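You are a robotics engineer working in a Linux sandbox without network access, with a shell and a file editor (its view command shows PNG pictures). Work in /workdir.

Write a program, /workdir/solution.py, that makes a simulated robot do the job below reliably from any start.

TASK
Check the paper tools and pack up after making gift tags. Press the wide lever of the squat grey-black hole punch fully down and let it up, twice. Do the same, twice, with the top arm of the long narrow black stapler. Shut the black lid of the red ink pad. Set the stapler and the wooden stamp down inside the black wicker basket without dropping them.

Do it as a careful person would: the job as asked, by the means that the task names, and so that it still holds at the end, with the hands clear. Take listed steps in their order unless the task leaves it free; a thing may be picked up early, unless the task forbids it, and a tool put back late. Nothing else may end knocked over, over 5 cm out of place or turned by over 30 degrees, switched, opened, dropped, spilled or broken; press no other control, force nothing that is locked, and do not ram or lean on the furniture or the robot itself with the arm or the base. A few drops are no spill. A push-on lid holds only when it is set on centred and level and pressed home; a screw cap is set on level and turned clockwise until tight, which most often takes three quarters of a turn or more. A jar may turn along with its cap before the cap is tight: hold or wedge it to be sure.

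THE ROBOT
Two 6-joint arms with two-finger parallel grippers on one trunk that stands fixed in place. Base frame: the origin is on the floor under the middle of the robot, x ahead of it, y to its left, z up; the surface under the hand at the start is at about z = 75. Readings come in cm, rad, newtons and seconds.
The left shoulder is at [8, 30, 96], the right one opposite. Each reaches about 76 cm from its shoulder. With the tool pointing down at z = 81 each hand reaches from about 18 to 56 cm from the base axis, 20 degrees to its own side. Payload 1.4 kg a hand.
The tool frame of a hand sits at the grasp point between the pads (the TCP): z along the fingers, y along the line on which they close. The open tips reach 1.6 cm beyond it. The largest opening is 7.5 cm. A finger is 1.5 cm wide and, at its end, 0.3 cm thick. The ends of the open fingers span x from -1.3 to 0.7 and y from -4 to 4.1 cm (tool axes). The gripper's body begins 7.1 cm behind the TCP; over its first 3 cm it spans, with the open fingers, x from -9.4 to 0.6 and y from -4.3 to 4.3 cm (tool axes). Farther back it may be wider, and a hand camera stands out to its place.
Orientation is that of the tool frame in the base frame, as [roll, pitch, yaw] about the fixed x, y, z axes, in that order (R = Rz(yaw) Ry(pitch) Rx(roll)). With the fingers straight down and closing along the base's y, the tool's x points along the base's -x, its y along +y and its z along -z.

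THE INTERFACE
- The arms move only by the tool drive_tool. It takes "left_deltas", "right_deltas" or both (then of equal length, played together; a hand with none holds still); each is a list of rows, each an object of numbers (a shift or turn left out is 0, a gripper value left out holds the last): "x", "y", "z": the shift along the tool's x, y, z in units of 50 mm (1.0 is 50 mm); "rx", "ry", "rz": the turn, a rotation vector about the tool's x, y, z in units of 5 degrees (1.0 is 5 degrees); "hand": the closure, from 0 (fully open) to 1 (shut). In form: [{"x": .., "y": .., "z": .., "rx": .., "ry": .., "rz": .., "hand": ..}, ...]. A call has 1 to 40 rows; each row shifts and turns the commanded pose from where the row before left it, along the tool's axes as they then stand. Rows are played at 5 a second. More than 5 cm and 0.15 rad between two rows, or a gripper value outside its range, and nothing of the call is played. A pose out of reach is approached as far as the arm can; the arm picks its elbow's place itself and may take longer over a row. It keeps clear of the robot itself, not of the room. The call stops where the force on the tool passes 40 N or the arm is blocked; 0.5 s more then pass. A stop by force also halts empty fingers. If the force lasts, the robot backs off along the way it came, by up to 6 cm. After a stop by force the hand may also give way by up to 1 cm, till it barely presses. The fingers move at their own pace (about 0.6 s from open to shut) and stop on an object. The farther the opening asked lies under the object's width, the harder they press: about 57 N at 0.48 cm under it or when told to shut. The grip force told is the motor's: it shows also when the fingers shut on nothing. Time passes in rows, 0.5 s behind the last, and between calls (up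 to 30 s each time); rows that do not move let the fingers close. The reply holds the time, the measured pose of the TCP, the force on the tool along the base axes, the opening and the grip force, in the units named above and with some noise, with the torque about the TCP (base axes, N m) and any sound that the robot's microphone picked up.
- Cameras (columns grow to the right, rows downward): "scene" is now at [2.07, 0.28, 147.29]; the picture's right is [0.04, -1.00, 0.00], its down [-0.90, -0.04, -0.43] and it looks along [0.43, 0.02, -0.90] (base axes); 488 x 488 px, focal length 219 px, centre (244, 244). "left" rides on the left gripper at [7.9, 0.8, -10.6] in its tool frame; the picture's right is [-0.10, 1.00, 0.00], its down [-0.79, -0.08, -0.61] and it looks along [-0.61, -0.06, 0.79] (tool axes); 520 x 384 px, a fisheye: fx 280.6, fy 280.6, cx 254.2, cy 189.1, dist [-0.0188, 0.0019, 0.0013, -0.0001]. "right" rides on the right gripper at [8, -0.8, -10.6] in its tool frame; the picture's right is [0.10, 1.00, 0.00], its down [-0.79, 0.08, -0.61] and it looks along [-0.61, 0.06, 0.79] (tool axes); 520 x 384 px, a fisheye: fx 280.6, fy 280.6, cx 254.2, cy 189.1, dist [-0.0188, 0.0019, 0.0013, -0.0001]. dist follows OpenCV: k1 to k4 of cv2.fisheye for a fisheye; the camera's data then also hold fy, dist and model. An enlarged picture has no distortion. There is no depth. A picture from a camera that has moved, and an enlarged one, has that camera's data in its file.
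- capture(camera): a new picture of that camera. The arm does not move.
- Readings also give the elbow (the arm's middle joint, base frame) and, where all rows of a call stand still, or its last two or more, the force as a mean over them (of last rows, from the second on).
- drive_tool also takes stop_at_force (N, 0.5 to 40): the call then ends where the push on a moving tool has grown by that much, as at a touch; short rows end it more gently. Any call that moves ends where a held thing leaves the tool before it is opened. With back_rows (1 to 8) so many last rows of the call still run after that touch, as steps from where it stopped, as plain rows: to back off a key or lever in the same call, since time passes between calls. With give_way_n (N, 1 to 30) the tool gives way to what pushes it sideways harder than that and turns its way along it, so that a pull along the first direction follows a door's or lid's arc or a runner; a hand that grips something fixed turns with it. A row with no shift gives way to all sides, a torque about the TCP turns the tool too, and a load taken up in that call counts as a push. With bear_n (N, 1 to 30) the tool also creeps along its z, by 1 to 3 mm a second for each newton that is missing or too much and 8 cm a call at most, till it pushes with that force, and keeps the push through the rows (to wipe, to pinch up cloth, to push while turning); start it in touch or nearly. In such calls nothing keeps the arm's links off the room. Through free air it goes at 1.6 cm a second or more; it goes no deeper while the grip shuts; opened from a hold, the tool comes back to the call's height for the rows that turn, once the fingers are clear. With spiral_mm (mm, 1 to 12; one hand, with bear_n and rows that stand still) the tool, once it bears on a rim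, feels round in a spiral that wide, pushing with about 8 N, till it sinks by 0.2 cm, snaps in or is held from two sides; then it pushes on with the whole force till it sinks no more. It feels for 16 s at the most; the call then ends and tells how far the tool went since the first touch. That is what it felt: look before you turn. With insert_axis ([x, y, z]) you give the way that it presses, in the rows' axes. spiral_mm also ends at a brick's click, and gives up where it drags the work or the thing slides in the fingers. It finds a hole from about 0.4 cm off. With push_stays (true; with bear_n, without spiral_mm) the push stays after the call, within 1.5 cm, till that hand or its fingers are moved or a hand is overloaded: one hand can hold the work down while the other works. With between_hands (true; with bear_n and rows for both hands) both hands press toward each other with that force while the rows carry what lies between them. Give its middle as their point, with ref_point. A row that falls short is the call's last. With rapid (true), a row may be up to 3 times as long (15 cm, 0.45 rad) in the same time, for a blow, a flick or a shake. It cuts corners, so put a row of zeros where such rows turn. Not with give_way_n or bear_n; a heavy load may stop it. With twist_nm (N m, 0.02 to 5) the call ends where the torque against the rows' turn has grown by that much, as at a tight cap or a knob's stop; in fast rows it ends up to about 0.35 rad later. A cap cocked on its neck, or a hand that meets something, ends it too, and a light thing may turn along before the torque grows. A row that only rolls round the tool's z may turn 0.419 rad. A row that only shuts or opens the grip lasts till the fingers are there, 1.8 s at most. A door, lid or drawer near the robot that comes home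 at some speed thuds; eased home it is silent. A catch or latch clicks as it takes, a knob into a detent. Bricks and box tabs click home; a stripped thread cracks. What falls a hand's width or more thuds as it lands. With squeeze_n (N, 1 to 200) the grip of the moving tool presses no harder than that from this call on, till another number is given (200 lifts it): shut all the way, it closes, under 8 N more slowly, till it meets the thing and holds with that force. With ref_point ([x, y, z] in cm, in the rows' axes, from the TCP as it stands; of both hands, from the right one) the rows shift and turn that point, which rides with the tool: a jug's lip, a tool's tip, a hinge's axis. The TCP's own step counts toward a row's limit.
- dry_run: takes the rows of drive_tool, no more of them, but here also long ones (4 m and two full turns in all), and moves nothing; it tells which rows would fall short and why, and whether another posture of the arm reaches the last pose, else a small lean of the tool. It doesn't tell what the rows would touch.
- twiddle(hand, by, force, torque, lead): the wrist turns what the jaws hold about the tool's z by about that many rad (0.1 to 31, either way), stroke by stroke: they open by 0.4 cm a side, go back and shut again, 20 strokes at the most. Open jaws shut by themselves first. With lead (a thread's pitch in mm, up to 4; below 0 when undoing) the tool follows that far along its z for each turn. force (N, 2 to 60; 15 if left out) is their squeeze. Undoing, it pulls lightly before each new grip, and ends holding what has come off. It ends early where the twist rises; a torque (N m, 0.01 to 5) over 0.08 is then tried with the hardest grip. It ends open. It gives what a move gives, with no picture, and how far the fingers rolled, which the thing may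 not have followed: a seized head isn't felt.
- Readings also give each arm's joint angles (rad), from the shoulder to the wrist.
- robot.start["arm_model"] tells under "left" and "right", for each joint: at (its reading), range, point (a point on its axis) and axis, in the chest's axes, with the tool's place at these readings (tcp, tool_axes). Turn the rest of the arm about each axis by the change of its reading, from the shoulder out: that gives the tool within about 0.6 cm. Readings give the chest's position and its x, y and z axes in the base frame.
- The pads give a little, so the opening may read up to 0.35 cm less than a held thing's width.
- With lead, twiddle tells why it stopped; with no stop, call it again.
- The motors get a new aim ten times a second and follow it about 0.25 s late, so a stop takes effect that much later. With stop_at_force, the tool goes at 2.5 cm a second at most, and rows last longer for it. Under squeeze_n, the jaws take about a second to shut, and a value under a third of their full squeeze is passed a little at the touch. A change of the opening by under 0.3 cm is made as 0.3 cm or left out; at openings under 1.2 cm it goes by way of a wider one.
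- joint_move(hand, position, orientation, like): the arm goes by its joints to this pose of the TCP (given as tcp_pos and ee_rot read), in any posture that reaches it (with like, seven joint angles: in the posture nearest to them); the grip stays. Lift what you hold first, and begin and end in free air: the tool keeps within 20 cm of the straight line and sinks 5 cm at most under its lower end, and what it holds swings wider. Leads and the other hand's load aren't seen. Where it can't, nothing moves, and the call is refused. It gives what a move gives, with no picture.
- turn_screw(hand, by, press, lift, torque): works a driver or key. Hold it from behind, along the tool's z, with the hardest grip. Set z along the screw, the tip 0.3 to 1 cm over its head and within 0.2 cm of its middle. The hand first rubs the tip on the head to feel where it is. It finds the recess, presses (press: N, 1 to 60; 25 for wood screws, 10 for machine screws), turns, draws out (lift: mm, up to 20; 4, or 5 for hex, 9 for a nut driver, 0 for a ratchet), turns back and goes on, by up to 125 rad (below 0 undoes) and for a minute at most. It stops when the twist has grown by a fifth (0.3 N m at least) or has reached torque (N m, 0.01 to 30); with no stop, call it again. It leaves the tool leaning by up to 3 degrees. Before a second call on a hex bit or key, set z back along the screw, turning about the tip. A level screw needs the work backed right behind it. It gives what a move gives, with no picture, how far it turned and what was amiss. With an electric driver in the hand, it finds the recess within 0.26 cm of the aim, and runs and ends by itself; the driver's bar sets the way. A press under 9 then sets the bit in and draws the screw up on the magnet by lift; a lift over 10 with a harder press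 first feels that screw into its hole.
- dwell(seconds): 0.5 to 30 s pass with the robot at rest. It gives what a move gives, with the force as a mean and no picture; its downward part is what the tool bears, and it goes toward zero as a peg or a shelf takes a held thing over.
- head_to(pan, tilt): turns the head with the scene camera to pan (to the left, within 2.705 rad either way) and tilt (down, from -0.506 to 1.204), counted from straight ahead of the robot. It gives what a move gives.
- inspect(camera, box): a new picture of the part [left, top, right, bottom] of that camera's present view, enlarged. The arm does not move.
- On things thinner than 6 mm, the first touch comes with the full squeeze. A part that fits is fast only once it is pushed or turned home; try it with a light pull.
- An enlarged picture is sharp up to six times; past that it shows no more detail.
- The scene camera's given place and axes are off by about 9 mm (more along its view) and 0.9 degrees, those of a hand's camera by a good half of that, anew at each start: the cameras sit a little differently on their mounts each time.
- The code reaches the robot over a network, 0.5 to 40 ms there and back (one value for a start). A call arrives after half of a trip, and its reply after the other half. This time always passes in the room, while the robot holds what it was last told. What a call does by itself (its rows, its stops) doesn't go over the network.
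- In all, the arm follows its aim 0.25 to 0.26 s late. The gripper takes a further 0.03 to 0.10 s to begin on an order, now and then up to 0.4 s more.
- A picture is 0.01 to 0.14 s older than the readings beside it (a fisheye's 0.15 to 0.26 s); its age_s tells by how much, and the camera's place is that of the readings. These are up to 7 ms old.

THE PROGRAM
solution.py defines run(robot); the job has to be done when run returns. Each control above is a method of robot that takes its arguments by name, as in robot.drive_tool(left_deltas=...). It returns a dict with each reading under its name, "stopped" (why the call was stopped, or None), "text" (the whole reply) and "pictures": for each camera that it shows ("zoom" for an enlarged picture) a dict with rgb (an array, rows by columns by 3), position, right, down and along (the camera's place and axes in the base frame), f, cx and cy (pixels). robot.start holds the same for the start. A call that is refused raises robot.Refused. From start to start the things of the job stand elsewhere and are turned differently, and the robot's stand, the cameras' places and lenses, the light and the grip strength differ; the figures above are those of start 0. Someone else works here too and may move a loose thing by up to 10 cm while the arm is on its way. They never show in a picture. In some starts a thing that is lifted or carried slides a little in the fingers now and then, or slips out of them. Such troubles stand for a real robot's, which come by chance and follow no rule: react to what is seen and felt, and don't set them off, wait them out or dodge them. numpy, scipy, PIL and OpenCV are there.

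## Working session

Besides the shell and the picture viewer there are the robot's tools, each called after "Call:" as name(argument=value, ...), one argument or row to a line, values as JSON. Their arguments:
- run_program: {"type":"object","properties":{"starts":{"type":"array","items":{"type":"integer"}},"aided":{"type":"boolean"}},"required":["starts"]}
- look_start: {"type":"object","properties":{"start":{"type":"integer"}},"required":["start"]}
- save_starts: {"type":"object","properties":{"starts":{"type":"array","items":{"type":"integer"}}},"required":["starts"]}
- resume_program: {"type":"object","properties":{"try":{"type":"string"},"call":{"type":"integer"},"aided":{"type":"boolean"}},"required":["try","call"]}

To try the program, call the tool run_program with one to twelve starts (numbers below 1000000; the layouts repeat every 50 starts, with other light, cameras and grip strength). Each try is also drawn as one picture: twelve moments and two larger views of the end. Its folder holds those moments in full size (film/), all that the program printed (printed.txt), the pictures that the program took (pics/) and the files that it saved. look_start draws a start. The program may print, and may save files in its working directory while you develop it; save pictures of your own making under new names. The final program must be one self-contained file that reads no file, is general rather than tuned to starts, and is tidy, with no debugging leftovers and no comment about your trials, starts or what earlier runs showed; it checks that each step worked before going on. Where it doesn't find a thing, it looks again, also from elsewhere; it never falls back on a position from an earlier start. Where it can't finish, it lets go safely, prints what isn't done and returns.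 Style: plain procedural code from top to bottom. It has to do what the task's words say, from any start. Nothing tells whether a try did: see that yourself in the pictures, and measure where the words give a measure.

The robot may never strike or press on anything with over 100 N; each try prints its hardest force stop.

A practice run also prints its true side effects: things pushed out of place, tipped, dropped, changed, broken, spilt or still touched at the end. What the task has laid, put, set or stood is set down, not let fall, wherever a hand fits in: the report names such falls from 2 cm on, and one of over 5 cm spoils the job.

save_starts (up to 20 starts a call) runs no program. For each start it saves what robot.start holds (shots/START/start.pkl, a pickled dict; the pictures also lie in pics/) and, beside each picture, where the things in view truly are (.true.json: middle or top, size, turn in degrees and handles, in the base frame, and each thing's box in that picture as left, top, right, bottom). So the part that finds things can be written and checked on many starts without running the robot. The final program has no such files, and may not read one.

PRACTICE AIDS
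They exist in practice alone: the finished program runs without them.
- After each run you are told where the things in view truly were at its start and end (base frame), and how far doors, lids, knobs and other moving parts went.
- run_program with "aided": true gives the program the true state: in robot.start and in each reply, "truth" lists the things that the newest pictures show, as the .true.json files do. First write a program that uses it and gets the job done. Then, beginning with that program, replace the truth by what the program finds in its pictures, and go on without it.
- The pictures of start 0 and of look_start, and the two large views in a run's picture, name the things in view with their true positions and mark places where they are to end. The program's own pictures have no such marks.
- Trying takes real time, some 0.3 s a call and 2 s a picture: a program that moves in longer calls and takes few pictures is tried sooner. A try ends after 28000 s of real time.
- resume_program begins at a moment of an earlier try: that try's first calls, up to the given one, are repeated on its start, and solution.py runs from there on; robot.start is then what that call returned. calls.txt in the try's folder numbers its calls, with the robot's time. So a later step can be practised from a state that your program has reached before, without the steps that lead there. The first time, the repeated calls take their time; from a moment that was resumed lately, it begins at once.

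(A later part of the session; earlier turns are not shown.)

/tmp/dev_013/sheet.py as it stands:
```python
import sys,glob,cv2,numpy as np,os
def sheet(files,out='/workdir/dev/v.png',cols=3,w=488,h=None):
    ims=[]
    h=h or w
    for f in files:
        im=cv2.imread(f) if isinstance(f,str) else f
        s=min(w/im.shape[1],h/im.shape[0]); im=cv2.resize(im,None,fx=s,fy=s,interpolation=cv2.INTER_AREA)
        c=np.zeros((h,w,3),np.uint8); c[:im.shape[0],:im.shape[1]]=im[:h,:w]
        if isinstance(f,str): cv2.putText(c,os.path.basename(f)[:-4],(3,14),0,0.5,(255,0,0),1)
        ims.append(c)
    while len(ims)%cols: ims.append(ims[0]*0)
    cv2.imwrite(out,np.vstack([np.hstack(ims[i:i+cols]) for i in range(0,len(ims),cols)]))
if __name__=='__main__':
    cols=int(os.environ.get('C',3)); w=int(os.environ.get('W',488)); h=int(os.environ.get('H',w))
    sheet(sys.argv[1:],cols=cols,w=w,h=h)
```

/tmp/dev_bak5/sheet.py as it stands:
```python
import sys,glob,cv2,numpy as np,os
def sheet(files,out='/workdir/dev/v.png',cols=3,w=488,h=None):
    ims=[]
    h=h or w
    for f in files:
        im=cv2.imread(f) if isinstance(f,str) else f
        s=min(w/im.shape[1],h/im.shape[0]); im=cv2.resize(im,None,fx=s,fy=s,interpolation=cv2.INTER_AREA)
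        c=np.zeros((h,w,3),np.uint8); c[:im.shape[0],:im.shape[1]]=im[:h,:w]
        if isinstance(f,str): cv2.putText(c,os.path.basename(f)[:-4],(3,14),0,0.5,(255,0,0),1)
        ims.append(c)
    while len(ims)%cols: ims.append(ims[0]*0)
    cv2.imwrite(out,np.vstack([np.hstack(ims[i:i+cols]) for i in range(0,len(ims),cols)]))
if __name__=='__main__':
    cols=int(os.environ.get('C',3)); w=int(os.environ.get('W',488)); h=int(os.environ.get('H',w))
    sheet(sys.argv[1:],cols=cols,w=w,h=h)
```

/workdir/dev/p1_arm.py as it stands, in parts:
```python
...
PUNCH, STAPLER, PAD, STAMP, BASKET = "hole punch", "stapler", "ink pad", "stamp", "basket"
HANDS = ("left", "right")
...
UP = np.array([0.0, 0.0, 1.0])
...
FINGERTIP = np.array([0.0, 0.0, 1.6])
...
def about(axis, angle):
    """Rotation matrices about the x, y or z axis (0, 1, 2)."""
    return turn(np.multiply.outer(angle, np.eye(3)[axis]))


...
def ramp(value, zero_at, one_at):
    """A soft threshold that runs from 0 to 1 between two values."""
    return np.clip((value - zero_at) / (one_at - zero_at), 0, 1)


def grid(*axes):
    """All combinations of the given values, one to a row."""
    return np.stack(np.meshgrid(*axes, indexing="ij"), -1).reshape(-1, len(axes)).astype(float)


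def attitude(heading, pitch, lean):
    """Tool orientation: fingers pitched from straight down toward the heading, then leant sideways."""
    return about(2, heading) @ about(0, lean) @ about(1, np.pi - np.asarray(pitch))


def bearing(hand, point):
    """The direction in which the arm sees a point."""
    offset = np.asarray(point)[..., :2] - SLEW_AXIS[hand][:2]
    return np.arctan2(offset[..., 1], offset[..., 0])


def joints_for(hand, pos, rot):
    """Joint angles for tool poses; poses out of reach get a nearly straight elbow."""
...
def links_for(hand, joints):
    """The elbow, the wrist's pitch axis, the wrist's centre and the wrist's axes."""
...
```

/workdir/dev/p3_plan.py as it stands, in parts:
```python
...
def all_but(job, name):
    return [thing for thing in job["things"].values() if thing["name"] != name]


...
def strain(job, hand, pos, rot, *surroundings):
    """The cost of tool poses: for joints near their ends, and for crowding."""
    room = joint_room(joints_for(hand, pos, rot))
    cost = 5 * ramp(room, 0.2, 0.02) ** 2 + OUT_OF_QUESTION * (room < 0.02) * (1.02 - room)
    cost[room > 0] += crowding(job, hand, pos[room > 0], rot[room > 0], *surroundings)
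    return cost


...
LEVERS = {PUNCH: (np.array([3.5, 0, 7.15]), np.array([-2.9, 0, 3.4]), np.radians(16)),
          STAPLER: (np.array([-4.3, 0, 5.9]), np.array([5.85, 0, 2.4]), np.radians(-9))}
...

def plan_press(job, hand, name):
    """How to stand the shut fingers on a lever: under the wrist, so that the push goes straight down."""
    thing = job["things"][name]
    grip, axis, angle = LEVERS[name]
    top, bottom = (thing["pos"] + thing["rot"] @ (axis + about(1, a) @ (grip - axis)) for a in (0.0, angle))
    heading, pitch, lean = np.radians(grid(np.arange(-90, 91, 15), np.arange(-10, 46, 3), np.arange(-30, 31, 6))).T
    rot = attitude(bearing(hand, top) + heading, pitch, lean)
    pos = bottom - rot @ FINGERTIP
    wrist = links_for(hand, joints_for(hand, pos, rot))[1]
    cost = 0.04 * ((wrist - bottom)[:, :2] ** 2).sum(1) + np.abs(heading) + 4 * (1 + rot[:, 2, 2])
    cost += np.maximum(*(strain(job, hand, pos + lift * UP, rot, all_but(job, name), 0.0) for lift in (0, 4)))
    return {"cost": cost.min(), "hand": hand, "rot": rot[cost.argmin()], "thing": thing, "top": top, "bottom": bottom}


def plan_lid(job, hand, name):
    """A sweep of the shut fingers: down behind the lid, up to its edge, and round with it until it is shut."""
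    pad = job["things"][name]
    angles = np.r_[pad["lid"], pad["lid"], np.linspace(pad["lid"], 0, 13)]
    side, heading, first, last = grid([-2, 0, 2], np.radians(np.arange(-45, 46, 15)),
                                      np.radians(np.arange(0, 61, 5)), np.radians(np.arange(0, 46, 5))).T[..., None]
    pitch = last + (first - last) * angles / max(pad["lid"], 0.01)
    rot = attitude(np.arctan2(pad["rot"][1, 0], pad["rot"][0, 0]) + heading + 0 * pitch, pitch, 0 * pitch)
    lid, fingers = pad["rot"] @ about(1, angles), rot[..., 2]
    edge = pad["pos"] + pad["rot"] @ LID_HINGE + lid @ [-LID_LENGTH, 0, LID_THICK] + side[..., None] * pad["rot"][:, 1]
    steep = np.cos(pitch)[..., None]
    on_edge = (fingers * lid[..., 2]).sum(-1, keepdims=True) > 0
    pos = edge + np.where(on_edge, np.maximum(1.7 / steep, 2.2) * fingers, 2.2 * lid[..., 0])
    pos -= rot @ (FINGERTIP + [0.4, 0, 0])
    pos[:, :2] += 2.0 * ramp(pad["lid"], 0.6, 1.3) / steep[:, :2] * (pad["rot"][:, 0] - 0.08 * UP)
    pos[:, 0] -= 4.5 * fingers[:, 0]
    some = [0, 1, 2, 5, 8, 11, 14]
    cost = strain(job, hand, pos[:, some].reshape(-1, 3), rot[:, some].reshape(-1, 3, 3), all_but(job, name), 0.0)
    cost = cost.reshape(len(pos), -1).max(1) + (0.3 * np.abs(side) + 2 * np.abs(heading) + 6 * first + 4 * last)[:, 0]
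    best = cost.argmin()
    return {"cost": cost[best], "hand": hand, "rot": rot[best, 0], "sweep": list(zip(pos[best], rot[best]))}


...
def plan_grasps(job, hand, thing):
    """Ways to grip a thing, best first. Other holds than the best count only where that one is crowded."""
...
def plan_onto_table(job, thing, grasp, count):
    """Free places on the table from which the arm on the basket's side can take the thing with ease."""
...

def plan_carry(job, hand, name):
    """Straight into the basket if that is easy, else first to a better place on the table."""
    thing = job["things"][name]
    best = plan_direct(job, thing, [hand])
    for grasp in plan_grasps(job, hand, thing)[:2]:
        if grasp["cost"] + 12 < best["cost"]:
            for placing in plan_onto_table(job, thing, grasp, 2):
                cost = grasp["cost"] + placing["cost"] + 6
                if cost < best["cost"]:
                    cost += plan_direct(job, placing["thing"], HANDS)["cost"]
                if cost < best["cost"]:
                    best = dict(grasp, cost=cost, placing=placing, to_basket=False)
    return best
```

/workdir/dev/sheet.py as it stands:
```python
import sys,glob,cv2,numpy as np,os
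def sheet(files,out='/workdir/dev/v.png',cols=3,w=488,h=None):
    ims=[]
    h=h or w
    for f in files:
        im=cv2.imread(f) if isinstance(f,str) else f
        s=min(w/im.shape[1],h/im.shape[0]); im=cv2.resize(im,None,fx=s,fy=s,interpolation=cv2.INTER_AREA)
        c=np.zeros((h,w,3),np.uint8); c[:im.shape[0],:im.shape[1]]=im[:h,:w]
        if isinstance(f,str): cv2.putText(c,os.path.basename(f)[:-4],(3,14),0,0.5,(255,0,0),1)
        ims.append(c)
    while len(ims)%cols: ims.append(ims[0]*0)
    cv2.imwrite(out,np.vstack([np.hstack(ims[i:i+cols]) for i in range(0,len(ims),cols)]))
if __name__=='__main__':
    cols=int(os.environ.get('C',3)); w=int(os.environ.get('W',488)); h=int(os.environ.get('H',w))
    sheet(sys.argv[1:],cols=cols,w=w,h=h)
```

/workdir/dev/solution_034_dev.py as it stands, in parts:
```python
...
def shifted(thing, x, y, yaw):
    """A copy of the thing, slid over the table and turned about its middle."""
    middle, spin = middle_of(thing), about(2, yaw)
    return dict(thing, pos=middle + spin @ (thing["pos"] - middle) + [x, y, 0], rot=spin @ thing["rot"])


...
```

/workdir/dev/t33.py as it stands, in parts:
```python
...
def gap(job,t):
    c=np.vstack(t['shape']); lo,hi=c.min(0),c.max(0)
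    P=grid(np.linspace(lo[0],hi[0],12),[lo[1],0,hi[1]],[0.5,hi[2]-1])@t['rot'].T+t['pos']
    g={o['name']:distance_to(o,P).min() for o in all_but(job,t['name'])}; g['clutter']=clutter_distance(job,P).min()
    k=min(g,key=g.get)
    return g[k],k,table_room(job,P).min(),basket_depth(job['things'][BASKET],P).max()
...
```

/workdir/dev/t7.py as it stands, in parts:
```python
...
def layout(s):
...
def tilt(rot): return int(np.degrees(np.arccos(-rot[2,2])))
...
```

```bash
cd /workdir; for s in 43 93; do echo == $s; awk '$1>70 && $1<300' runs/044_start$s/log.txt | grep -v -E 'locate|insp' | cut -c1-170 | head -42; done
```

```text
== 43
75 press True 5.77 [6.04/11N/7.9,5.45/18N/12.4,5.00/21N/16.0,4.84/24N/16.0] up -0.0 -0.0
82    lag r r 29 z 25 tilt 11 - [-0.1,-0,0] 0
92    lag l r 49 z 12 tilt 36 - [0,0.2,-0.2] 0
93 sight 57 left apler[0.2,-1.3]-3 exp [-0.2,0.8]0 True z 0.5 0.95 mount 0.31
96    lag l r 49 z 10 tilt 41 - [0.2,-0.1,0.8] 1
96 sight 61 left apler[0.2,-1.4]-3 exp [0.2,-1.3]-3 True z 0.6 0.92 mount 0.31
96 plan 61 stapler (left,(7.0),42,)
103    lag l r 58 z 9 tilt 42 - [0.1,-0,-0.2] 0
106 check 67 True apler[0.2,-1.4]-3 [-0.1,0.6,0.1]
112   STOP 70 stopped in row 11 (left hand): the arm was blocked (hand on something outside); the commanded pose is now the measured one
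119 press True 4.89 [3.93/9N/0.2,3.45/2N/0] up -0.0 -0.0
122 check 76 False apler[0.7,-1.7]-5 False
122 press False 4.89 None up -0.0 -0.0
134    lag l r 30 z 25 tilt 11 - [-0.2,-0.3,0.1] 0
146    lag l r 50 z 12 tilt 40 - [-0,0.4,-1.1] 1
147 sight 84 left apler[0.2,-1.2]-3 exp [0.2,-1.3]0 True z 0.5 0.96 mount 0.31
147 plan 84 stapler (left,(6.6),39,)
153    lag l r 57 z 10 tilt 40 - [-0.1,0.2,-1.2] 1
157 check 91 True apler[0.2,-1.2]-3 [-0.1,0.6,0.2]
163   MOVED stapler [55.1,4.5,76.6] -148.0 -> [51.6,7.2,76.6] -131.0 tilt 0 call 94
163   MOVED boo basket [57.7,29.8,84.6] -89.0 -> [57.7,30.2,84.6] -90.0 tilt 0 call 94
166   NUDGE 94 left [0,0.4,0] [58,5,81.9] [56,5.3,76.8] 0
173 press False 4.75 [5.62/14N/4.4,0.44/10N/0] up -0.0 -0.0
184    lag l r 29 z 26 tilt 12 - [-0.1,-0,-0.1] 0
196    lag l r 47 z 13 tilt 47 - [-0.1,0.4,-1] 1
196 sight 105 left apler[-0.2,-1]-3 exp [0,-1.5]-0 True z 0.2 0.76 mount 0.31
196 plan 105 stapler (left,(8.9),46,)
205    lag l r 52 z 9 tilt 47 - [-0,0.3,-0.8] 1
207 check 110 True apler[-0.2,-1]-3 [0,0.3,0.2]
208   MOVED stapler [51.6,7.2,76.6] -131.0 -> [50.6,7.5,76.6] -129.0 tilt 0 call 112
208   MOVED boo basket [57.7,30.2,84.6] -90.0 -> [57.6,30.5,84.6] -90.0 tilt 0 call 112
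212   NUDGE 112 left [-0.1,0.3,0] [53.9,8.2,83.4] [54.2,6.9,78.7] 0
214   MOVED stapler [50.6,7.5,76.6] -129.0 -> [49.5,8.2,76.6] -129.0 tilt 0 call 114
214   MOVED boo basket [57.6,30.5,84.6] -90.0 -> [57.4,31.3,84.6] -91.0 tilt 0 call 114
218   NUDGE 114 left [-0.2,0.8,0] [54.2,6.3,77.8] [53.7,8.4,80] 0
221 press False 4.43 [2.53/6N/0,1.61/10N/0.1] up -0.0 -0.0
231    lag l r 29 z 26 tilt 11 - [-0,0,-0.1] 0
243    lag l r 46 z 13 tilt 41 - [0.1,0.1,-0.7] 1
243 sight 123 left apler[-0.3,-0.8]-2 exp [0.1,-1.3]0 True z 0.4 0.79 mount 0.31
243 plan 123 stapler (left,(8.6),40,)
251    lag l r 49 z 9 tilt 41 - [0.1,0.1,0.1] 0
254 check 129 True apler[-0.3,-0.8]-2 [0.1,0.2,0.1]
== 93
76 press True 5.87 [6.04/14N/8.3,5.45/17N/12.6,5.01/21N/16.0,4.79/24N/16.0] up -0.0 -0.0
83    lag r r 29 z 25 tilt 11 - [-0,-0.1,0.1] 0
96    lag l r 50 z 12 tilt 39 - [-0.1,0.2,-0.8] 1
96 sight 59 left apler[0.1,-1.2]-3 exp [0.4,0.2]-0 True z 0.9 0.96 mount 0.37
99    lag l r 49 z 11 tilt 41 - [0.2,-0.2,0.9] 1
100 sight 63 left apler[0.2,-1.4]-3 exp [0.1,-1.2]-3 True z 1.0 0.94 mount 0.37
100 plan 63 stapler (left,(7.0),42,)
106    lag l r 58 z 9 tilt 42 - [0.1,-0.1,0.4] 0
107 check 67 True apler[0.2,-1.4]-3 [-0.1,0.7,0.1]
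113   MOVED stapler [55.2,4.4,76.6] -148.0 -> [52.2,7.2,76.6] -145.0 tilt 0 call 70
124 press False 5.3 [4.17/8N/0,0.46/10N/0] up -0.0 -0.0
135    lag l r 29 z 25 tilt 11 - [-0,-0,0.2] 0
148    lag l r 47 z 11 tilt 47 - [-0.2,0.3,-0.8] 1
148 sight 81 left apler[0.1,-1.1]-2 exp [0.1,-1.2]-0 True z 0.5 0.8 mount 0.37
148 plan 81 stapler (left,(8.6),46,)
157    lag l r 54 z 10 tilt 47 - [-0.2,0.1,-0.9] 1
159 check 86 True apler[0.1,-1.1]-2 [-0.2,0.3,0.2]
160   MOVED stapler [52.2,7.2,76.6] -145.0 -> [51.4,7.8,76.6] -142.0 tilt 0 call 88
160   MOVED boo basket [57.7,29.8,84.6] -89.0 -> [57.7,30.1,84.6] -90.0 tilt 0 call 88
165   NUDGE 88 left [0,0.3,0] [55.1,7.6,83.4] [54.6,5.9,77.9] 0
165   MOVED boo basket [57.7,30.1,84.6] -90.0 -> [57.6,30.5,84.6] -90.0 tilt 0 call 89
168   NUDGE 89 left [-0.1,0.4,0] [54.6,5.9,77.9] [55.1,7.5,79.8] 0
170 press False 4.78 [1.72/6N/0] up -0.0 -0.0
180    lag l r 29 z 25 tilt 11 - [0,-0,0.3] 0
192    lag l r 44 z 12 tilt 46 - [-0.1,0.2,-0.6] 1
193 sight 98 left apler[-0.3,-1]-3 exp [0.2,-1.2]-1 True z 0.5 0.73 mount 0.37
193 plan 98 stapler (left,(8.8),48,)
201    lag l r 52 z 10 tilt 49 - [-0.2,0.1,-0.8] 1
205 check 105 True apler[-0.3,-1]-3 [-0,0,0]
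206   MOVED stapler [51.1,8.2,76.6] -142.0 -> [50.6,8.5,76.6] -142.0 tilt 0 call 107
206   MOVED boo basket [57.6,30.5,84.6] -90.0 -> [57.6,30.8,84.6] -90.0 tilt 0 call 107
210   NUDGE 107 left [0,0.3,0] [53.4,8.8,83.2] [53.5,6.8,78.3] 0
210   MOVED stapler [50.6,8.5,76.6] -142.0 -> [49.7,9.4,76.6] -149.0 tilt 1 call 108
210   MOVED boo basket [57.6,30.8,84.6] -90.0 -> [57.6,31.2,84.6] -91.0 tilt 0 call 108
213   NUDGE 108 left [0,0.4,0] [53.5,6.8,78.3] [53.4,8.5,79.8] 0
215   NUDGE 109 left [-0.1,0.1,0] [53.4,8.5,79.8] [52.9,8.8,83.8] 0
215 press False 4.81 [2.11/6N/0] up -0.0 -0.0
226    lag l r 29 z 25 tilt 11 - [0,-0.2,0.2] 0
238    lag l r 45 z 12 tilt 42 - [-0.2,0.2,-0.8] 1
239 sight 118 left apler[-0.4,-1.1]-3 exp [0.1,-1.2]-1 True z 1.1 0.72 mount 0.37
239 plan 118 stapler (left,(7.1),42,)
248    lag l r 50 z 10 tilt 43 - [0,0,0.1] 0
```

```bash
cd /workdir; grep -H -E ' plan [0-9]+ (stapler|hole punch) \([a-z]+,\([-0-9.]+\),[0-9]+,\)' runs/0{24,25,31,32,33,34,40}_start*/log.txt | sed -E 's/runs.0[0-9]+_start([0-9]+).log.txt:[0-9]+ plan [0-9]+ (hole )?([a-z]+) \(([a-z])[a-z]+,\(([-0-9.]+)\),([0-9]+).*/\3 \1 \4 \5 \6/' | awk '{print $1, $2%50, $3, $4, $5}' | sort -k1,1 -k5,5n | awk '{printf "%s%s:%s/%s/%s° ", substr($1,1,1),$2,$3,$4,$5} END{print ""}'; cat dev/t30.py | head -60
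```

```text
p10:r/0.1/8° p11:r/0.1/8° p14:r/0.1/8° p14:r/0.1/8° p14:r/0.1/8° p16:r/0.1/8° p17:r/0.1/8° p18:r/0.1/8° p2:r/0.1/8° p20:r/0.1/8° p20:r/0.1/8° p20:r/0.1/8° p20:r/0.1/8° p20:r/0.1/8° p21:r/0.1/8° p22:r/0.1/8° p22:r/0.1/8° p22:r/0.1/8° p26:r/0.1/8° p26:r/0.1/8° p26:r/0.1/8° p28:r/0.1/8° p28:r/0.1/8° p28:r/0.1/8° p3:r/0.1/8° p3:r/0.1/8° p3:r/0.1/8° p30:r/0.1/8° p31:r/0.1/8° p32:r/0.1/8° p33:r/0.1/8° p33:r/0.1/8° p35:r/0.1/8° p35:r/0.1/8° p35:r/0.1/8° p36:r/0.1/8° p37:r/0.1/8° p37:r/0.1/8° p38:r/0.1/8° p38:r/0.1/8° p39:r/0.1/8° p39:r/0.1/8° p39:r/0.1/8° p4:r/0.1/8° p4:r/0.1/8° p6:r/0.1/8° p6:r/0.1/8° p6:r/0.1/8° p8:r/0.1/8° p1:r/0.1/10° p1:r/0.1/10° p1:r/0.2/10° p1:r/0.2/10° p1:r/0.2/10° p34:r/0.1/10° s16:r/0.1/8° s17:r/0.1/8° s18:l/0.1/8° s2:r/0.1/8° s22:l/0.1/8° s22:l/0.1/8° s22:l/0.1/8° s28:l/0.1/8° s28:l/0.1/8° s28:l/0.1/8° s3:r/0.1/8° s3:r/0.1/8° s3:r/0.1/8° s30:r/0.1/8° s31:r/0.1/8° s33:r/0.1/8° s33:r/0.1/8° s36:l/0.1/8° s38:l/0.4/8° s6:r/0.1/8° s6:r/0.1/8° s6:r/0.1/8° s8:l/0.1/8° s21:l/0.2/9° s32:r/0.2/9° s35:l/0.2/9° s35:l/0.3/9° s35:l/0.3/9° s10:r/0.1/10° s11:r/0.1/10° s37:r/0.3/12° s37:r/0.4/12° s38:l/0.5/12° s4:l/0.5/12° s4:l/0.5/12° s10:l/0.4/14° s1:l/0.6/17° s1:l/0.6/17° s1:l/0.6/17° s1:l/0.6/17° s1:l/0.6/17° s20:l/1.0/17° s20:l/1.1/20° s20:l/1.1/20° s20:l/1.1/20° s20:l/1.1/20° s26:l/1.5/20° s39:r/1.1/20° s39:r/1.1/20° s39:r/1.2/20° s14:r/2.0/22° s14:r/2.0/22° s14:r/2.1/22° s20:r/1.7/22° s26:l/1.9/23° s26:l/2.0/25° s34:l/2.5/26° 
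exec(open('/workdir/dev/t7.py').read().split("if __name__")[0])
from sheet import sheet
ims=[]
for f in sys.argv[1:]:
    v,(pos,rot),th=pickle.load(open(f,'rb')); v.update(colour_maps(v['rgb']))
    for fl in (0,np.pi):
        t0=shifted(th,0,0,fl); sag=0.35 + 1.1 * (1 - rot[2, 2] ** 2)
        for drop in sag*np.array([-.5,.3,1.1,1.9]):
            g=search_near(dict(v,position=v['position']-drop*UP),t0,4.5,15)
            fit,sf,e=refine(v,g,(0,0,sag,.07,.07,0),error=(0,0,-drop,0,0,0))
            sc,ins=agreement(sf,fit)
            print(f[-8:],round(fl),round(drop,1),(g['pos']-th['pos']).round(1),(fit['pos']-th['pos']).round(1),e[2].round(1),np.degrees(e[3:5]).round(1),round(sc,2),round(ins,2))
            if drop==sag*.3:
                im=v['rgb'][...,::-1].copy()
                for q in project(sf,outline(fit,sf['position'],140)[0]): cv2.circle(im,tuple(q.astype(int).tolist()),1,(0,0,255),-1)
                for q in project(v,outline(g,v['position'],140)[0]): cv2.circle(im,tuple(q.astype(int).tolist()),1,(255,0,0),-1)
                ims.append(im)
    ims+=[np.dstack([(255*v[k]).astype(np.uint8)]*3) for k in ('solid','dark')]
sheet(ims,cols=2,w=700,h=517)
```

```bash
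cd /workdir; cat dev/t7.py; head -30 dev/t33.py; awk '$1>=248' runs/044_start93/log.txt | grep -v -E 'locate|insp|lag' | cut -c1-200 | head -14; echo; echo "presses True: $(cat runs/0{24,25,31,32,33,34,40}_start*/log.txt | grep -c 'press True')"; for f in runs/0{25,31,32,33,34,40}_start*/log.txt; do awk -v f=$f '/SND.*thud/{t=1} / press /{if(!t && $3=="True") print f,$0; t=0}' $f; done | cut -c6-190
```

```text
# offline planning test on the true layouts
import sys,time,pickle,json,glob; sys.path.insert(0,'/workdir/dev')
exec(''.join(open(f'/workdir/dev/{f}.py').read() for f in('p1_arm','p2_see','p3_plan')))
TN={PUNCH:('hole punch',-90),STAPLER:('stapler',0),PAD:('ink pad',90),STAMP:('boo stamp',0),BASKET:('boo basket',0)}
def layout(s):
    T={}
    for f in glob.glob(f'/workdir/shots/{s}/pics/*.true.json'): T.update({t['name']:t for t in json.load(open(f))['things']})
    S=pickle.load(open(f'/workdir/shots/{s}/start.pkl','rb'))
    job=dict(reading=S,head_picture=S['pictures']['scene'],head_error=np.zeros(3),packed={},poor_looks={h:[] for h in HANDS},clutter_origin=ROOM_ORIGIN,aim={h:(None,attitude(s*.7,.2,0.)) for h,s in zip(HANDS,(1,-1))},load={h:NO_LOAD for h in HANDS})
    map_table(job)
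    job['things']={n:new_thing(n,*T[k]['centre'][:2],np.radians(T[k]['yaw']+o)) for n,(k,o) in TN.items()}
    job['things'][PAD]['lid']=np.radians(100)
    cells=grid(*map(np.arange,ROOM_SIZE))+ROOM_ORIGIN; filled=np.zeros(len(cells),bool)
    for k,t in T.items():
        if 'size' in t and k not in [v[0] for v in TN.values()] and t['centre'][2]>75 and max(t['size'])<60:
            sz=np.array(t['size'])/2*[.85,.85,1]
            filled|=(np.abs((cells-t['centre'])@about(2,np.radians(t['yaw'])))<sz).all(1)
    filled=filled.reshape(ROOM_SIZE); filled[-1,-1,0]=True
    job['clutter']=distance_transform_edt(~filled).astype(np.float32)-.5
    return job,T
def tilt(rot): return int(np.degrees(np.arccos(-rot[2,2])))
if __name__=='__main__':
  for s in map(int,sys.argv[1:]):
    job,T=layout(s); t0=time.time(); out=[]
    for n in (PUNCH,STAPLER):
        p=min((plan_press(job,h,n) for h in HANDS),key=lambda p:p['cost']); out.append(f"{p['hand'][0]}{p['cost']:.0f}/{tilt(p['rot'])}")
    p=min((plan_lid(job,h,PAD) for h in HANDS),key=lambda p:p['cost']); out.append(f"lid {p['hand'][0]}{p['cost']:.0f}/{tilt(p['rot'])}>{tilt(p['sweep'][-1][1])}")
    job['things'][PAD]['shape']=pad_shape(0.)
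    for n in (STAPLER,STAMP):
        out.append('|')
        for k in range(3):
            p=min((plan_carry(job,h,n) for h in HANDS),key=lambda p:p['cost'])
            if p['cost']==np.inf: out.append('NONE'); break
            out.append(f"{p['hand'][0]}{p['cost']:.0f}({p['placing']['cost']:.0f})/{tilt(p['rot'])}{'B' if p['to_basket'] else str(p['placing']['thing']['pos'][:2].round().astype(int))}")
            job['things'][n]=p['placing']['thing']
            if p['to_basket']: job['packed'][n]=1; break
    print(s,' '.join(out),f'{time.time()-t0:.0f}s',flush=True)
# planning after random mover displacements of the stapler / stamp
exec(open('/workdir/dev/t7.py').read().split("if __name__")[0])
rng=np.random.default_rng(int(sys.argv[1])); name={'r':STAPLER,'p':STAMP}[sys.argv[2]]; N=int(sys.argv[3]); gmax=float(sys.argv[4])
def gap(job,t):
    c=np.vstack(t['shape']); lo,hi=c.min(0),c.max(0)
    P=grid(np.linspace(lo[0],hi[0],12),[lo[1],0,hi[1]],[0.5,hi[2]-1])@t['rot'].T+t['pos']
    g={o['name']:distance_to(o,P).min() for o in all_but(job,t['name'])}; g['clutter']=clutter_distance(job,P).min()
    k=min(g,key=g.get)
    return g[k],k,table_room(job,P).min(),basket_depth(job['things'][BASKET],P).max()
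n=0
while n<N:
    s=int(rng.integers(30)); job,T=layout(s)
    for _ in range(30):
        a=rng.uniform(0,6.28); d=rng.uniform(4,10); t=shifted(job['things'][name],d*np.cos(a),d*np.sin(a),rng.uniform(-.7,.7))
        g,k,e,b=gap(job,t)
        if 1<g<gmax and e>1 and b<0: break
    else: continue
    n+=1; job['things'][name]=t; out=[]
    if name==STAPLER: out.append('press %.0f'%min(plan_press(job,h,name)['cost'] for h in HANDS))
    job['things'][PAD]=with_lid(job['things'][PAD],0.)
    if name==STAMP: del job['things'][STAPLER]
    t0=time.time()
    out+=[f"{h[0]}{plan_carry(job,h,name)['cost']:.0f}" for h in HANDS]
    print(s,t['pos'][:2].round(),f'gap {g:.1f} {k[-5:]}',*out,f'{time.time()-t0:.0f}s',flush=True)
250 check 123 True apler[-0.4,-1.1]-3 [-0,0.2,0.1]
256   MOVED stapler [49.7,9.5,76.6] -147.0 -> [48.2,11,76.6] -156.0 tilt 0 call 126
256   MOVED boo basket [57.5,31.3,84.6] -91.0 -> [57.5,32.4,84.6] -92.0 tilt 0 call 126
256   STOP 126 stopped in row 8 (left hand): the force on the tool passed its limit at 81 N (the readings are from after the stop); the commanded pose is now the measured one
257   NUDGE 126 left [0,1.1,0] [52.2,9.6,81.8] [51.5,8.6,77] 0
262 press False 5.36 [5.58/14N/3.9,0.69/2N/0] up -0.0 -0.0
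285 sight 137 left apler[-0.1,-0.9]-2 exp [0.2,-1.2]-0 True z 0.7 0.76 mount 0.37
285 plan 137 stapler (left,(6.1),40,)
296 check 142 True apler[-0.1,-0.9]-2 [0.2,0.4,0.2]
305   MOVED stapler [48.2,11,76.6] -156.0 -> [47.2,11.6,76.6] -155.0 tilt 0 call 147
305   MOVED boo basket [57.5,32.4,84.6] -92.0 -> [57.5,32.7,84.6] -92.0 tilt 0 call 147
305   STOP 147 stopped in row 4 (left hand): the force on the tool passed its limit at 78 N (the readings are from after the stop); the commanded pose is now the measured one
305   SND 147 thud
306   NUDGE 147 left [0,0.3,0] [52.2,10.2,80.6] [50.9,9.1,76.9] 0

presses True: 220
025_start76/log.txt 72 press True 5.36 [5.99/14N/7.3,5.51/20N/11.6,5.12/23N/15.2,4.85/27N/16.0,4.41/30N/16.0,6.59/8N/2.3] up -0.0 -0.0
025_start76/log.txt 113 press True 4.71 [4.92/14N/4.9,4.14/19N/8.6,3.89/23N/9.0,3.75/26N/9.0,3.26/29N/9.0,5.76/8N/1.0] up -0.0 -0.0
031_start18/log.txt 77 press True 6.05 [5.92/11N/9.1,5.28/16N/14.2,4.98/19N/16.0,4.86/23N/16.0,4.69/26N/16.0,4.35/30N/16.0,4.13/33N/16.0,6.42/8N/5.5] up -0.0 -0.0
032_start80/log.txt 117 press True 4.9 [5.06/12N/4.7,4.53/18N/7.0,4.13/21N/9.0,4.00/24N/9.0,3.63/28N/9.0,3.43/30N/9.0,5.57/9N/2.4] up -0.0 -0.0
033_start139/log.txt 74 press True 5.79 [5.89/11N/9.6,5.13/15N/15.2,4.93/21N/16.0,4.69/24N/16.0,4.53/28N/16.0,6.69/7N/4.0] up -0.0 -0.0
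040_start251/log.txt 58 press True 6.4 [6.32/10N/7.6,5.62/16N/13.0,5.16/20N/15.9,4.93/23N/16.0,4.81/26N/16.0,6.93/7N/3.5] up -0.0 -0.0
```

```bash
cd /workdir; python3 - <<'E'
p='dev/p3_plan.py'; s=open(p).read()
a=s.index('def plan_press(job, hand, name):'); b=s.index('def plan_lid(')
s=s[:a]+'''def plan_stroke(job, thing, hands):
    """How to stand the shut fingers on a lever: under the wrist, so that the push goes straight down,
    and steeply, since slanting fingers slide off."""
    grip, axis, angle = LEVERS[thing["name"]]
    top, bottom = (thing["pos"] + thing["rot"] @ (axis + about(1, a) @ (grip - axis)) for a in (0.0, angle))
    heading, pitch, lean = np.radians(grid(np.arange(-90, 91, 15), np.arange(-10, 46, 3), np.arange(-30, 31, 6))).T
    others, plans = all_but(job, thing["name"]), []
    for hand in hands:
        rot = attitude(bearing(hand, top) + heading, pitch, lean)
        pos, slant = bottom - rot @ FINGERTIP, np.arccos(-rot[:, 2, 2])
        wrist = links_for(hand, joints_for(hand, pos, rot))[1]
        cost = 0.04 * ((wrist - bottom)[:, :2] ** 2).sum(1) + np.abs(heading) + 2 * slant ** 2
        cost += 65 * ramp(slant, 0.42, 0.72) ** 2
        cost += np.maximum(*(strain(job, hand, pos + lift * UP, rot, others, 0.0) for lift in (0, 4)))
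        plans.append({"cost": cost.min(), "hand": hand, "rot": rot[cost.argmin()], "top": top, "bottom": bottom})
    return min(plans, key=lambda plan: plan["cost"])


'''+s[b:]
a=s.index('def plan_carry(job, hand, name):')
s=s[:a]+'''def here_or_elsewhere(job, hand, thing, planner):
    """The planner's plan for the thing where it stands if that is easy, else a carry to a better place."""
    best = planner(job, thing, [hand])
    for grasp in plan_grasps(job, hand, thing)[:2] if best["cost"] > 12 else ():
        if grasp["cost"] + 12 < best["cost"]:
            for placing in plan_onto_table(job, thing, grasp, 2):
                cost = grasp["cost"] + placing["cost"] + 6
                if cost < best["cost"]:
                    cost += planner(job, placing["thing"], HANDS)["cost"]
                if cost < best["cost"]:
                    best = dict(grasp, cost=cost, placing=placing, to_basket=False)
    return best


def plan_press(job, hand, name):
    """A stroke on the thing's lever. The stapler, which is to be moved anyway, may be carried off first."""
    thing = job["things"][name]
    return here_or_elsewhere(job, hand, thing, plan_stroke) if name == STAPLER else plan_stroke(job, thing, [hand])


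def plan_carry(job, hand, name):
    """A carry into the basket, or first to a better place on the table."""
    return here_or_elsewhere(job, hand, job["things"][name], plan_direct)
'''
open(p,'w').write(s)
E
cat > dev/t34.py <<'E'
# press planning, as laid out and after random mover displacements
exec(open('/workdir/dev/t7.py').read().split("if __name__")[0])
exec('def gap'+open('/workdir/dev/t33.py').read().split('def gap')[1].split('n=0')[0])
def show(job):
    out=[]
    for k in range(3):
        ps=[plan_press(job,h,STAPLER) for h in HANDS]; p=min(ps,key=lambda p:p['cost'])
        if 'placing' not in p: out.append(f"{p['hand'][0]}{p['cost']:.0f}/{tilt(p['rot'])}"); break
        d=plan_stroke(job,job['things'][STAPLER],HANDS); t=p['placing']['thing']
        out.append(f"[{d['hand'][0]}{d['cost']:.0f}/{tilt(d['rot'])}] hop {p['hand'][0]}{p['cost']:.0f}({p['placing']['cost']:.0f})/{tilt(p['rot'])}>{t['pos'][0]:.0f},{t['pos'][1]:.0f}")
        job['things'][STAPLER]=t
    return ' '.join(out),p['cost']
if __name__=='__main__':
  if sys.argv[1]=='as':
    for s in map(int,sys.argv[2:]):
        job,T=layout(s); print(f'{s}:',show(job)[0],end=' | ',flush=True)
  else:
    rng=np.random.default_rng(int(sys.argv[2])); n=0; easy=0
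    while n<int(sys.argv[3]):
        s=int(rng.integers(49)); job,T=layout(s)
        for _ in range(30):
            a=rng.uniform(0,6.28); d=rng.uniform(4,10); t=shifted(job['things'][STAPLER],d*np.cos(a),d*np.sin(a),rng.uniform(-.45,.45))
            g,k,e,b=gap(job,t)
            if g>1 and e>1 and b<0: break
        else: continue
        n+=1; job['things'][STAPLER]=t; t0=time.time(); o,c=show(job)
        if 'hop' in o or c>3: print(s,t['pos'][:2].round(),f'gap {g:.1f} {k[-5:]}',o,f'{time.time()-t0:.0f}s',flush=True)
        else: easy+=1
    print('easy',easy,'of',n)
E
```

```text
(no output)
```

Call:
save_starts(
  starts=[30,31,32,33,34,35,36,37,38,39,40,41,42,43,44,45,46,47,48],
)

```text
shots/30: start.pkl, pics/000_scene.true.json, pics/000_right.true.json, pics/000_left.true.json
shots/31: start.pkl, pics/000_scene.true.json, pics/000_right.true.json, pics/000_left.true.json
shots/32: start.pkl, pics/000_scene.true.json, pics/000_right.true.json, pics/000_left.true.json
shots/33: start.pkl, pics/000_scene.true.json, pics/000_right.true.json, pics/000_left.true.json
shots/34: start.pkl, pics/000_scene.true.json, pics/000_right.true.json, pics/000_left.true.json
shots/35: start.pkl, pics/000_scene.true.json, pics/000_right.true.json, pics/000_left.true.json
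shots/36: start.pkl, pics/000_scene.true.json, pics/000_right.true.json, pics/000_left.true.json
shots/37: start.pkl, pics/000_scene.true.json, pics/000_right.true.json, pics/000_left.true.json
shots/38: start.pkl, pics/000_scene.true.json, pics/000_right.true.json, pics/000_left.true.json
shots/39: start.pkl, pics/000_scene.true.json, pics/000_right.true.json, pics/000_left.true.json
shots/40: start.pkl, pics/000_scene.true.json, pics/000_right.true.json, pics/000_left.true.json
shots/41: start.pkl, pics/000_scene.true.json, pics/000_right.true.json, pics/000_left.true.json
shots/42: start.pkl, pics/000_scene.true.json, pics/000_right.true.json, pics/000_left.true.json
shots/43: start.pkl, pics/000_scene.true.json, pics/000_right.true.json, pics/000_left.true.json
shots/44: start.pkl, pics/000_scene.true.json, pics/000_right.true.json, pics/000_left.true.json
shots/45: start.pkl, pics/000_scene.true.json, pics/000_right.true.json, pics/000_left.true.json
shots/46: start.pkl, pics/000_scene.true.json, pics/000_right.true.json, pics/000_left.true.json
shots/47: start.pkl, pics/000_scene.true.json, pics/000_right.true.json, pics/000_left.true.json
shots/48: start.pkl, pics/000_scene.true.json, pics/000_right.true.json, pics/000_left.true.json
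```

```bash
cd /workdir; export OMP_NUM_THREADS=1 OPENBLAS_NUM_THREADS=1; (python3 dev/t34.py as $(seq 0 48) > /tmp/a.txt 2>&1 &  python3 dev/t34.py mv 1 120 > /tmp/b.txt 2>&1; wait); cat /tmp/a.txt; echo; cat /tmp/b.txt
```

```text
0: r0/8 | 1: l1/17 | 2: r0/8 | 3: r0/8 | 4: l1/12 | 5: l1/18 | 6: r0/8 | 7: r0/8 | 8: l0/8 | 9: l0/10 | 10: l0/14 | 11: r0/10 | 12: l0/12 | 13: r0/8 | 14: r2/22 | 15: r0/8 | 16: r0/8 | 17: r0/8 | 18: l0/8 | 19: r1/17 | 20: l1/17 | 21: l0/9 | 22: l0/8 | 23: r0/8 | 24: l0/8 | 25: l0/9 | 26: l2/20 | 27: r0/8 | 28: l0/8 | 29: r0/8 | 30: r0/8 | 31: r0/8 | 32: r0/12 | 33: r0/8 | 34: l2/22 | 35: l0/9 | 36: l0/8 | 37: r0/12 | 38: l0/8 | 39: r1/20 | 40: l0/9 | 41: l0/8 | 42: l0/8 | 43: [l20/31] hop l14(3)/50>48,0 r1/17 | 44: l0/8 | 45: r1/12 | 46: l0/8 | 47: l0/8 | 48: r0/8 | 
26 [58.  2.] gap 3.1 asket l6/12 2s
39 [51.  1.] gap 5.4 asket r4/26 0s
39 [54.  1.] gap 5.1 stamp r8/26 0s
26 [61. -3.] gap 3.2 k pad l16/25 1s
39 [51.  3.] gap 5.3 asket l7/26 0s
43 [52.  6.] gap 3.0 asket l10/25 0s
26 [61. -5.] gap 1.7 k pad r5/24 0s
14 [52.  3.] gap 7.7 stamp l3/23 0s
easy 112 of 120
```

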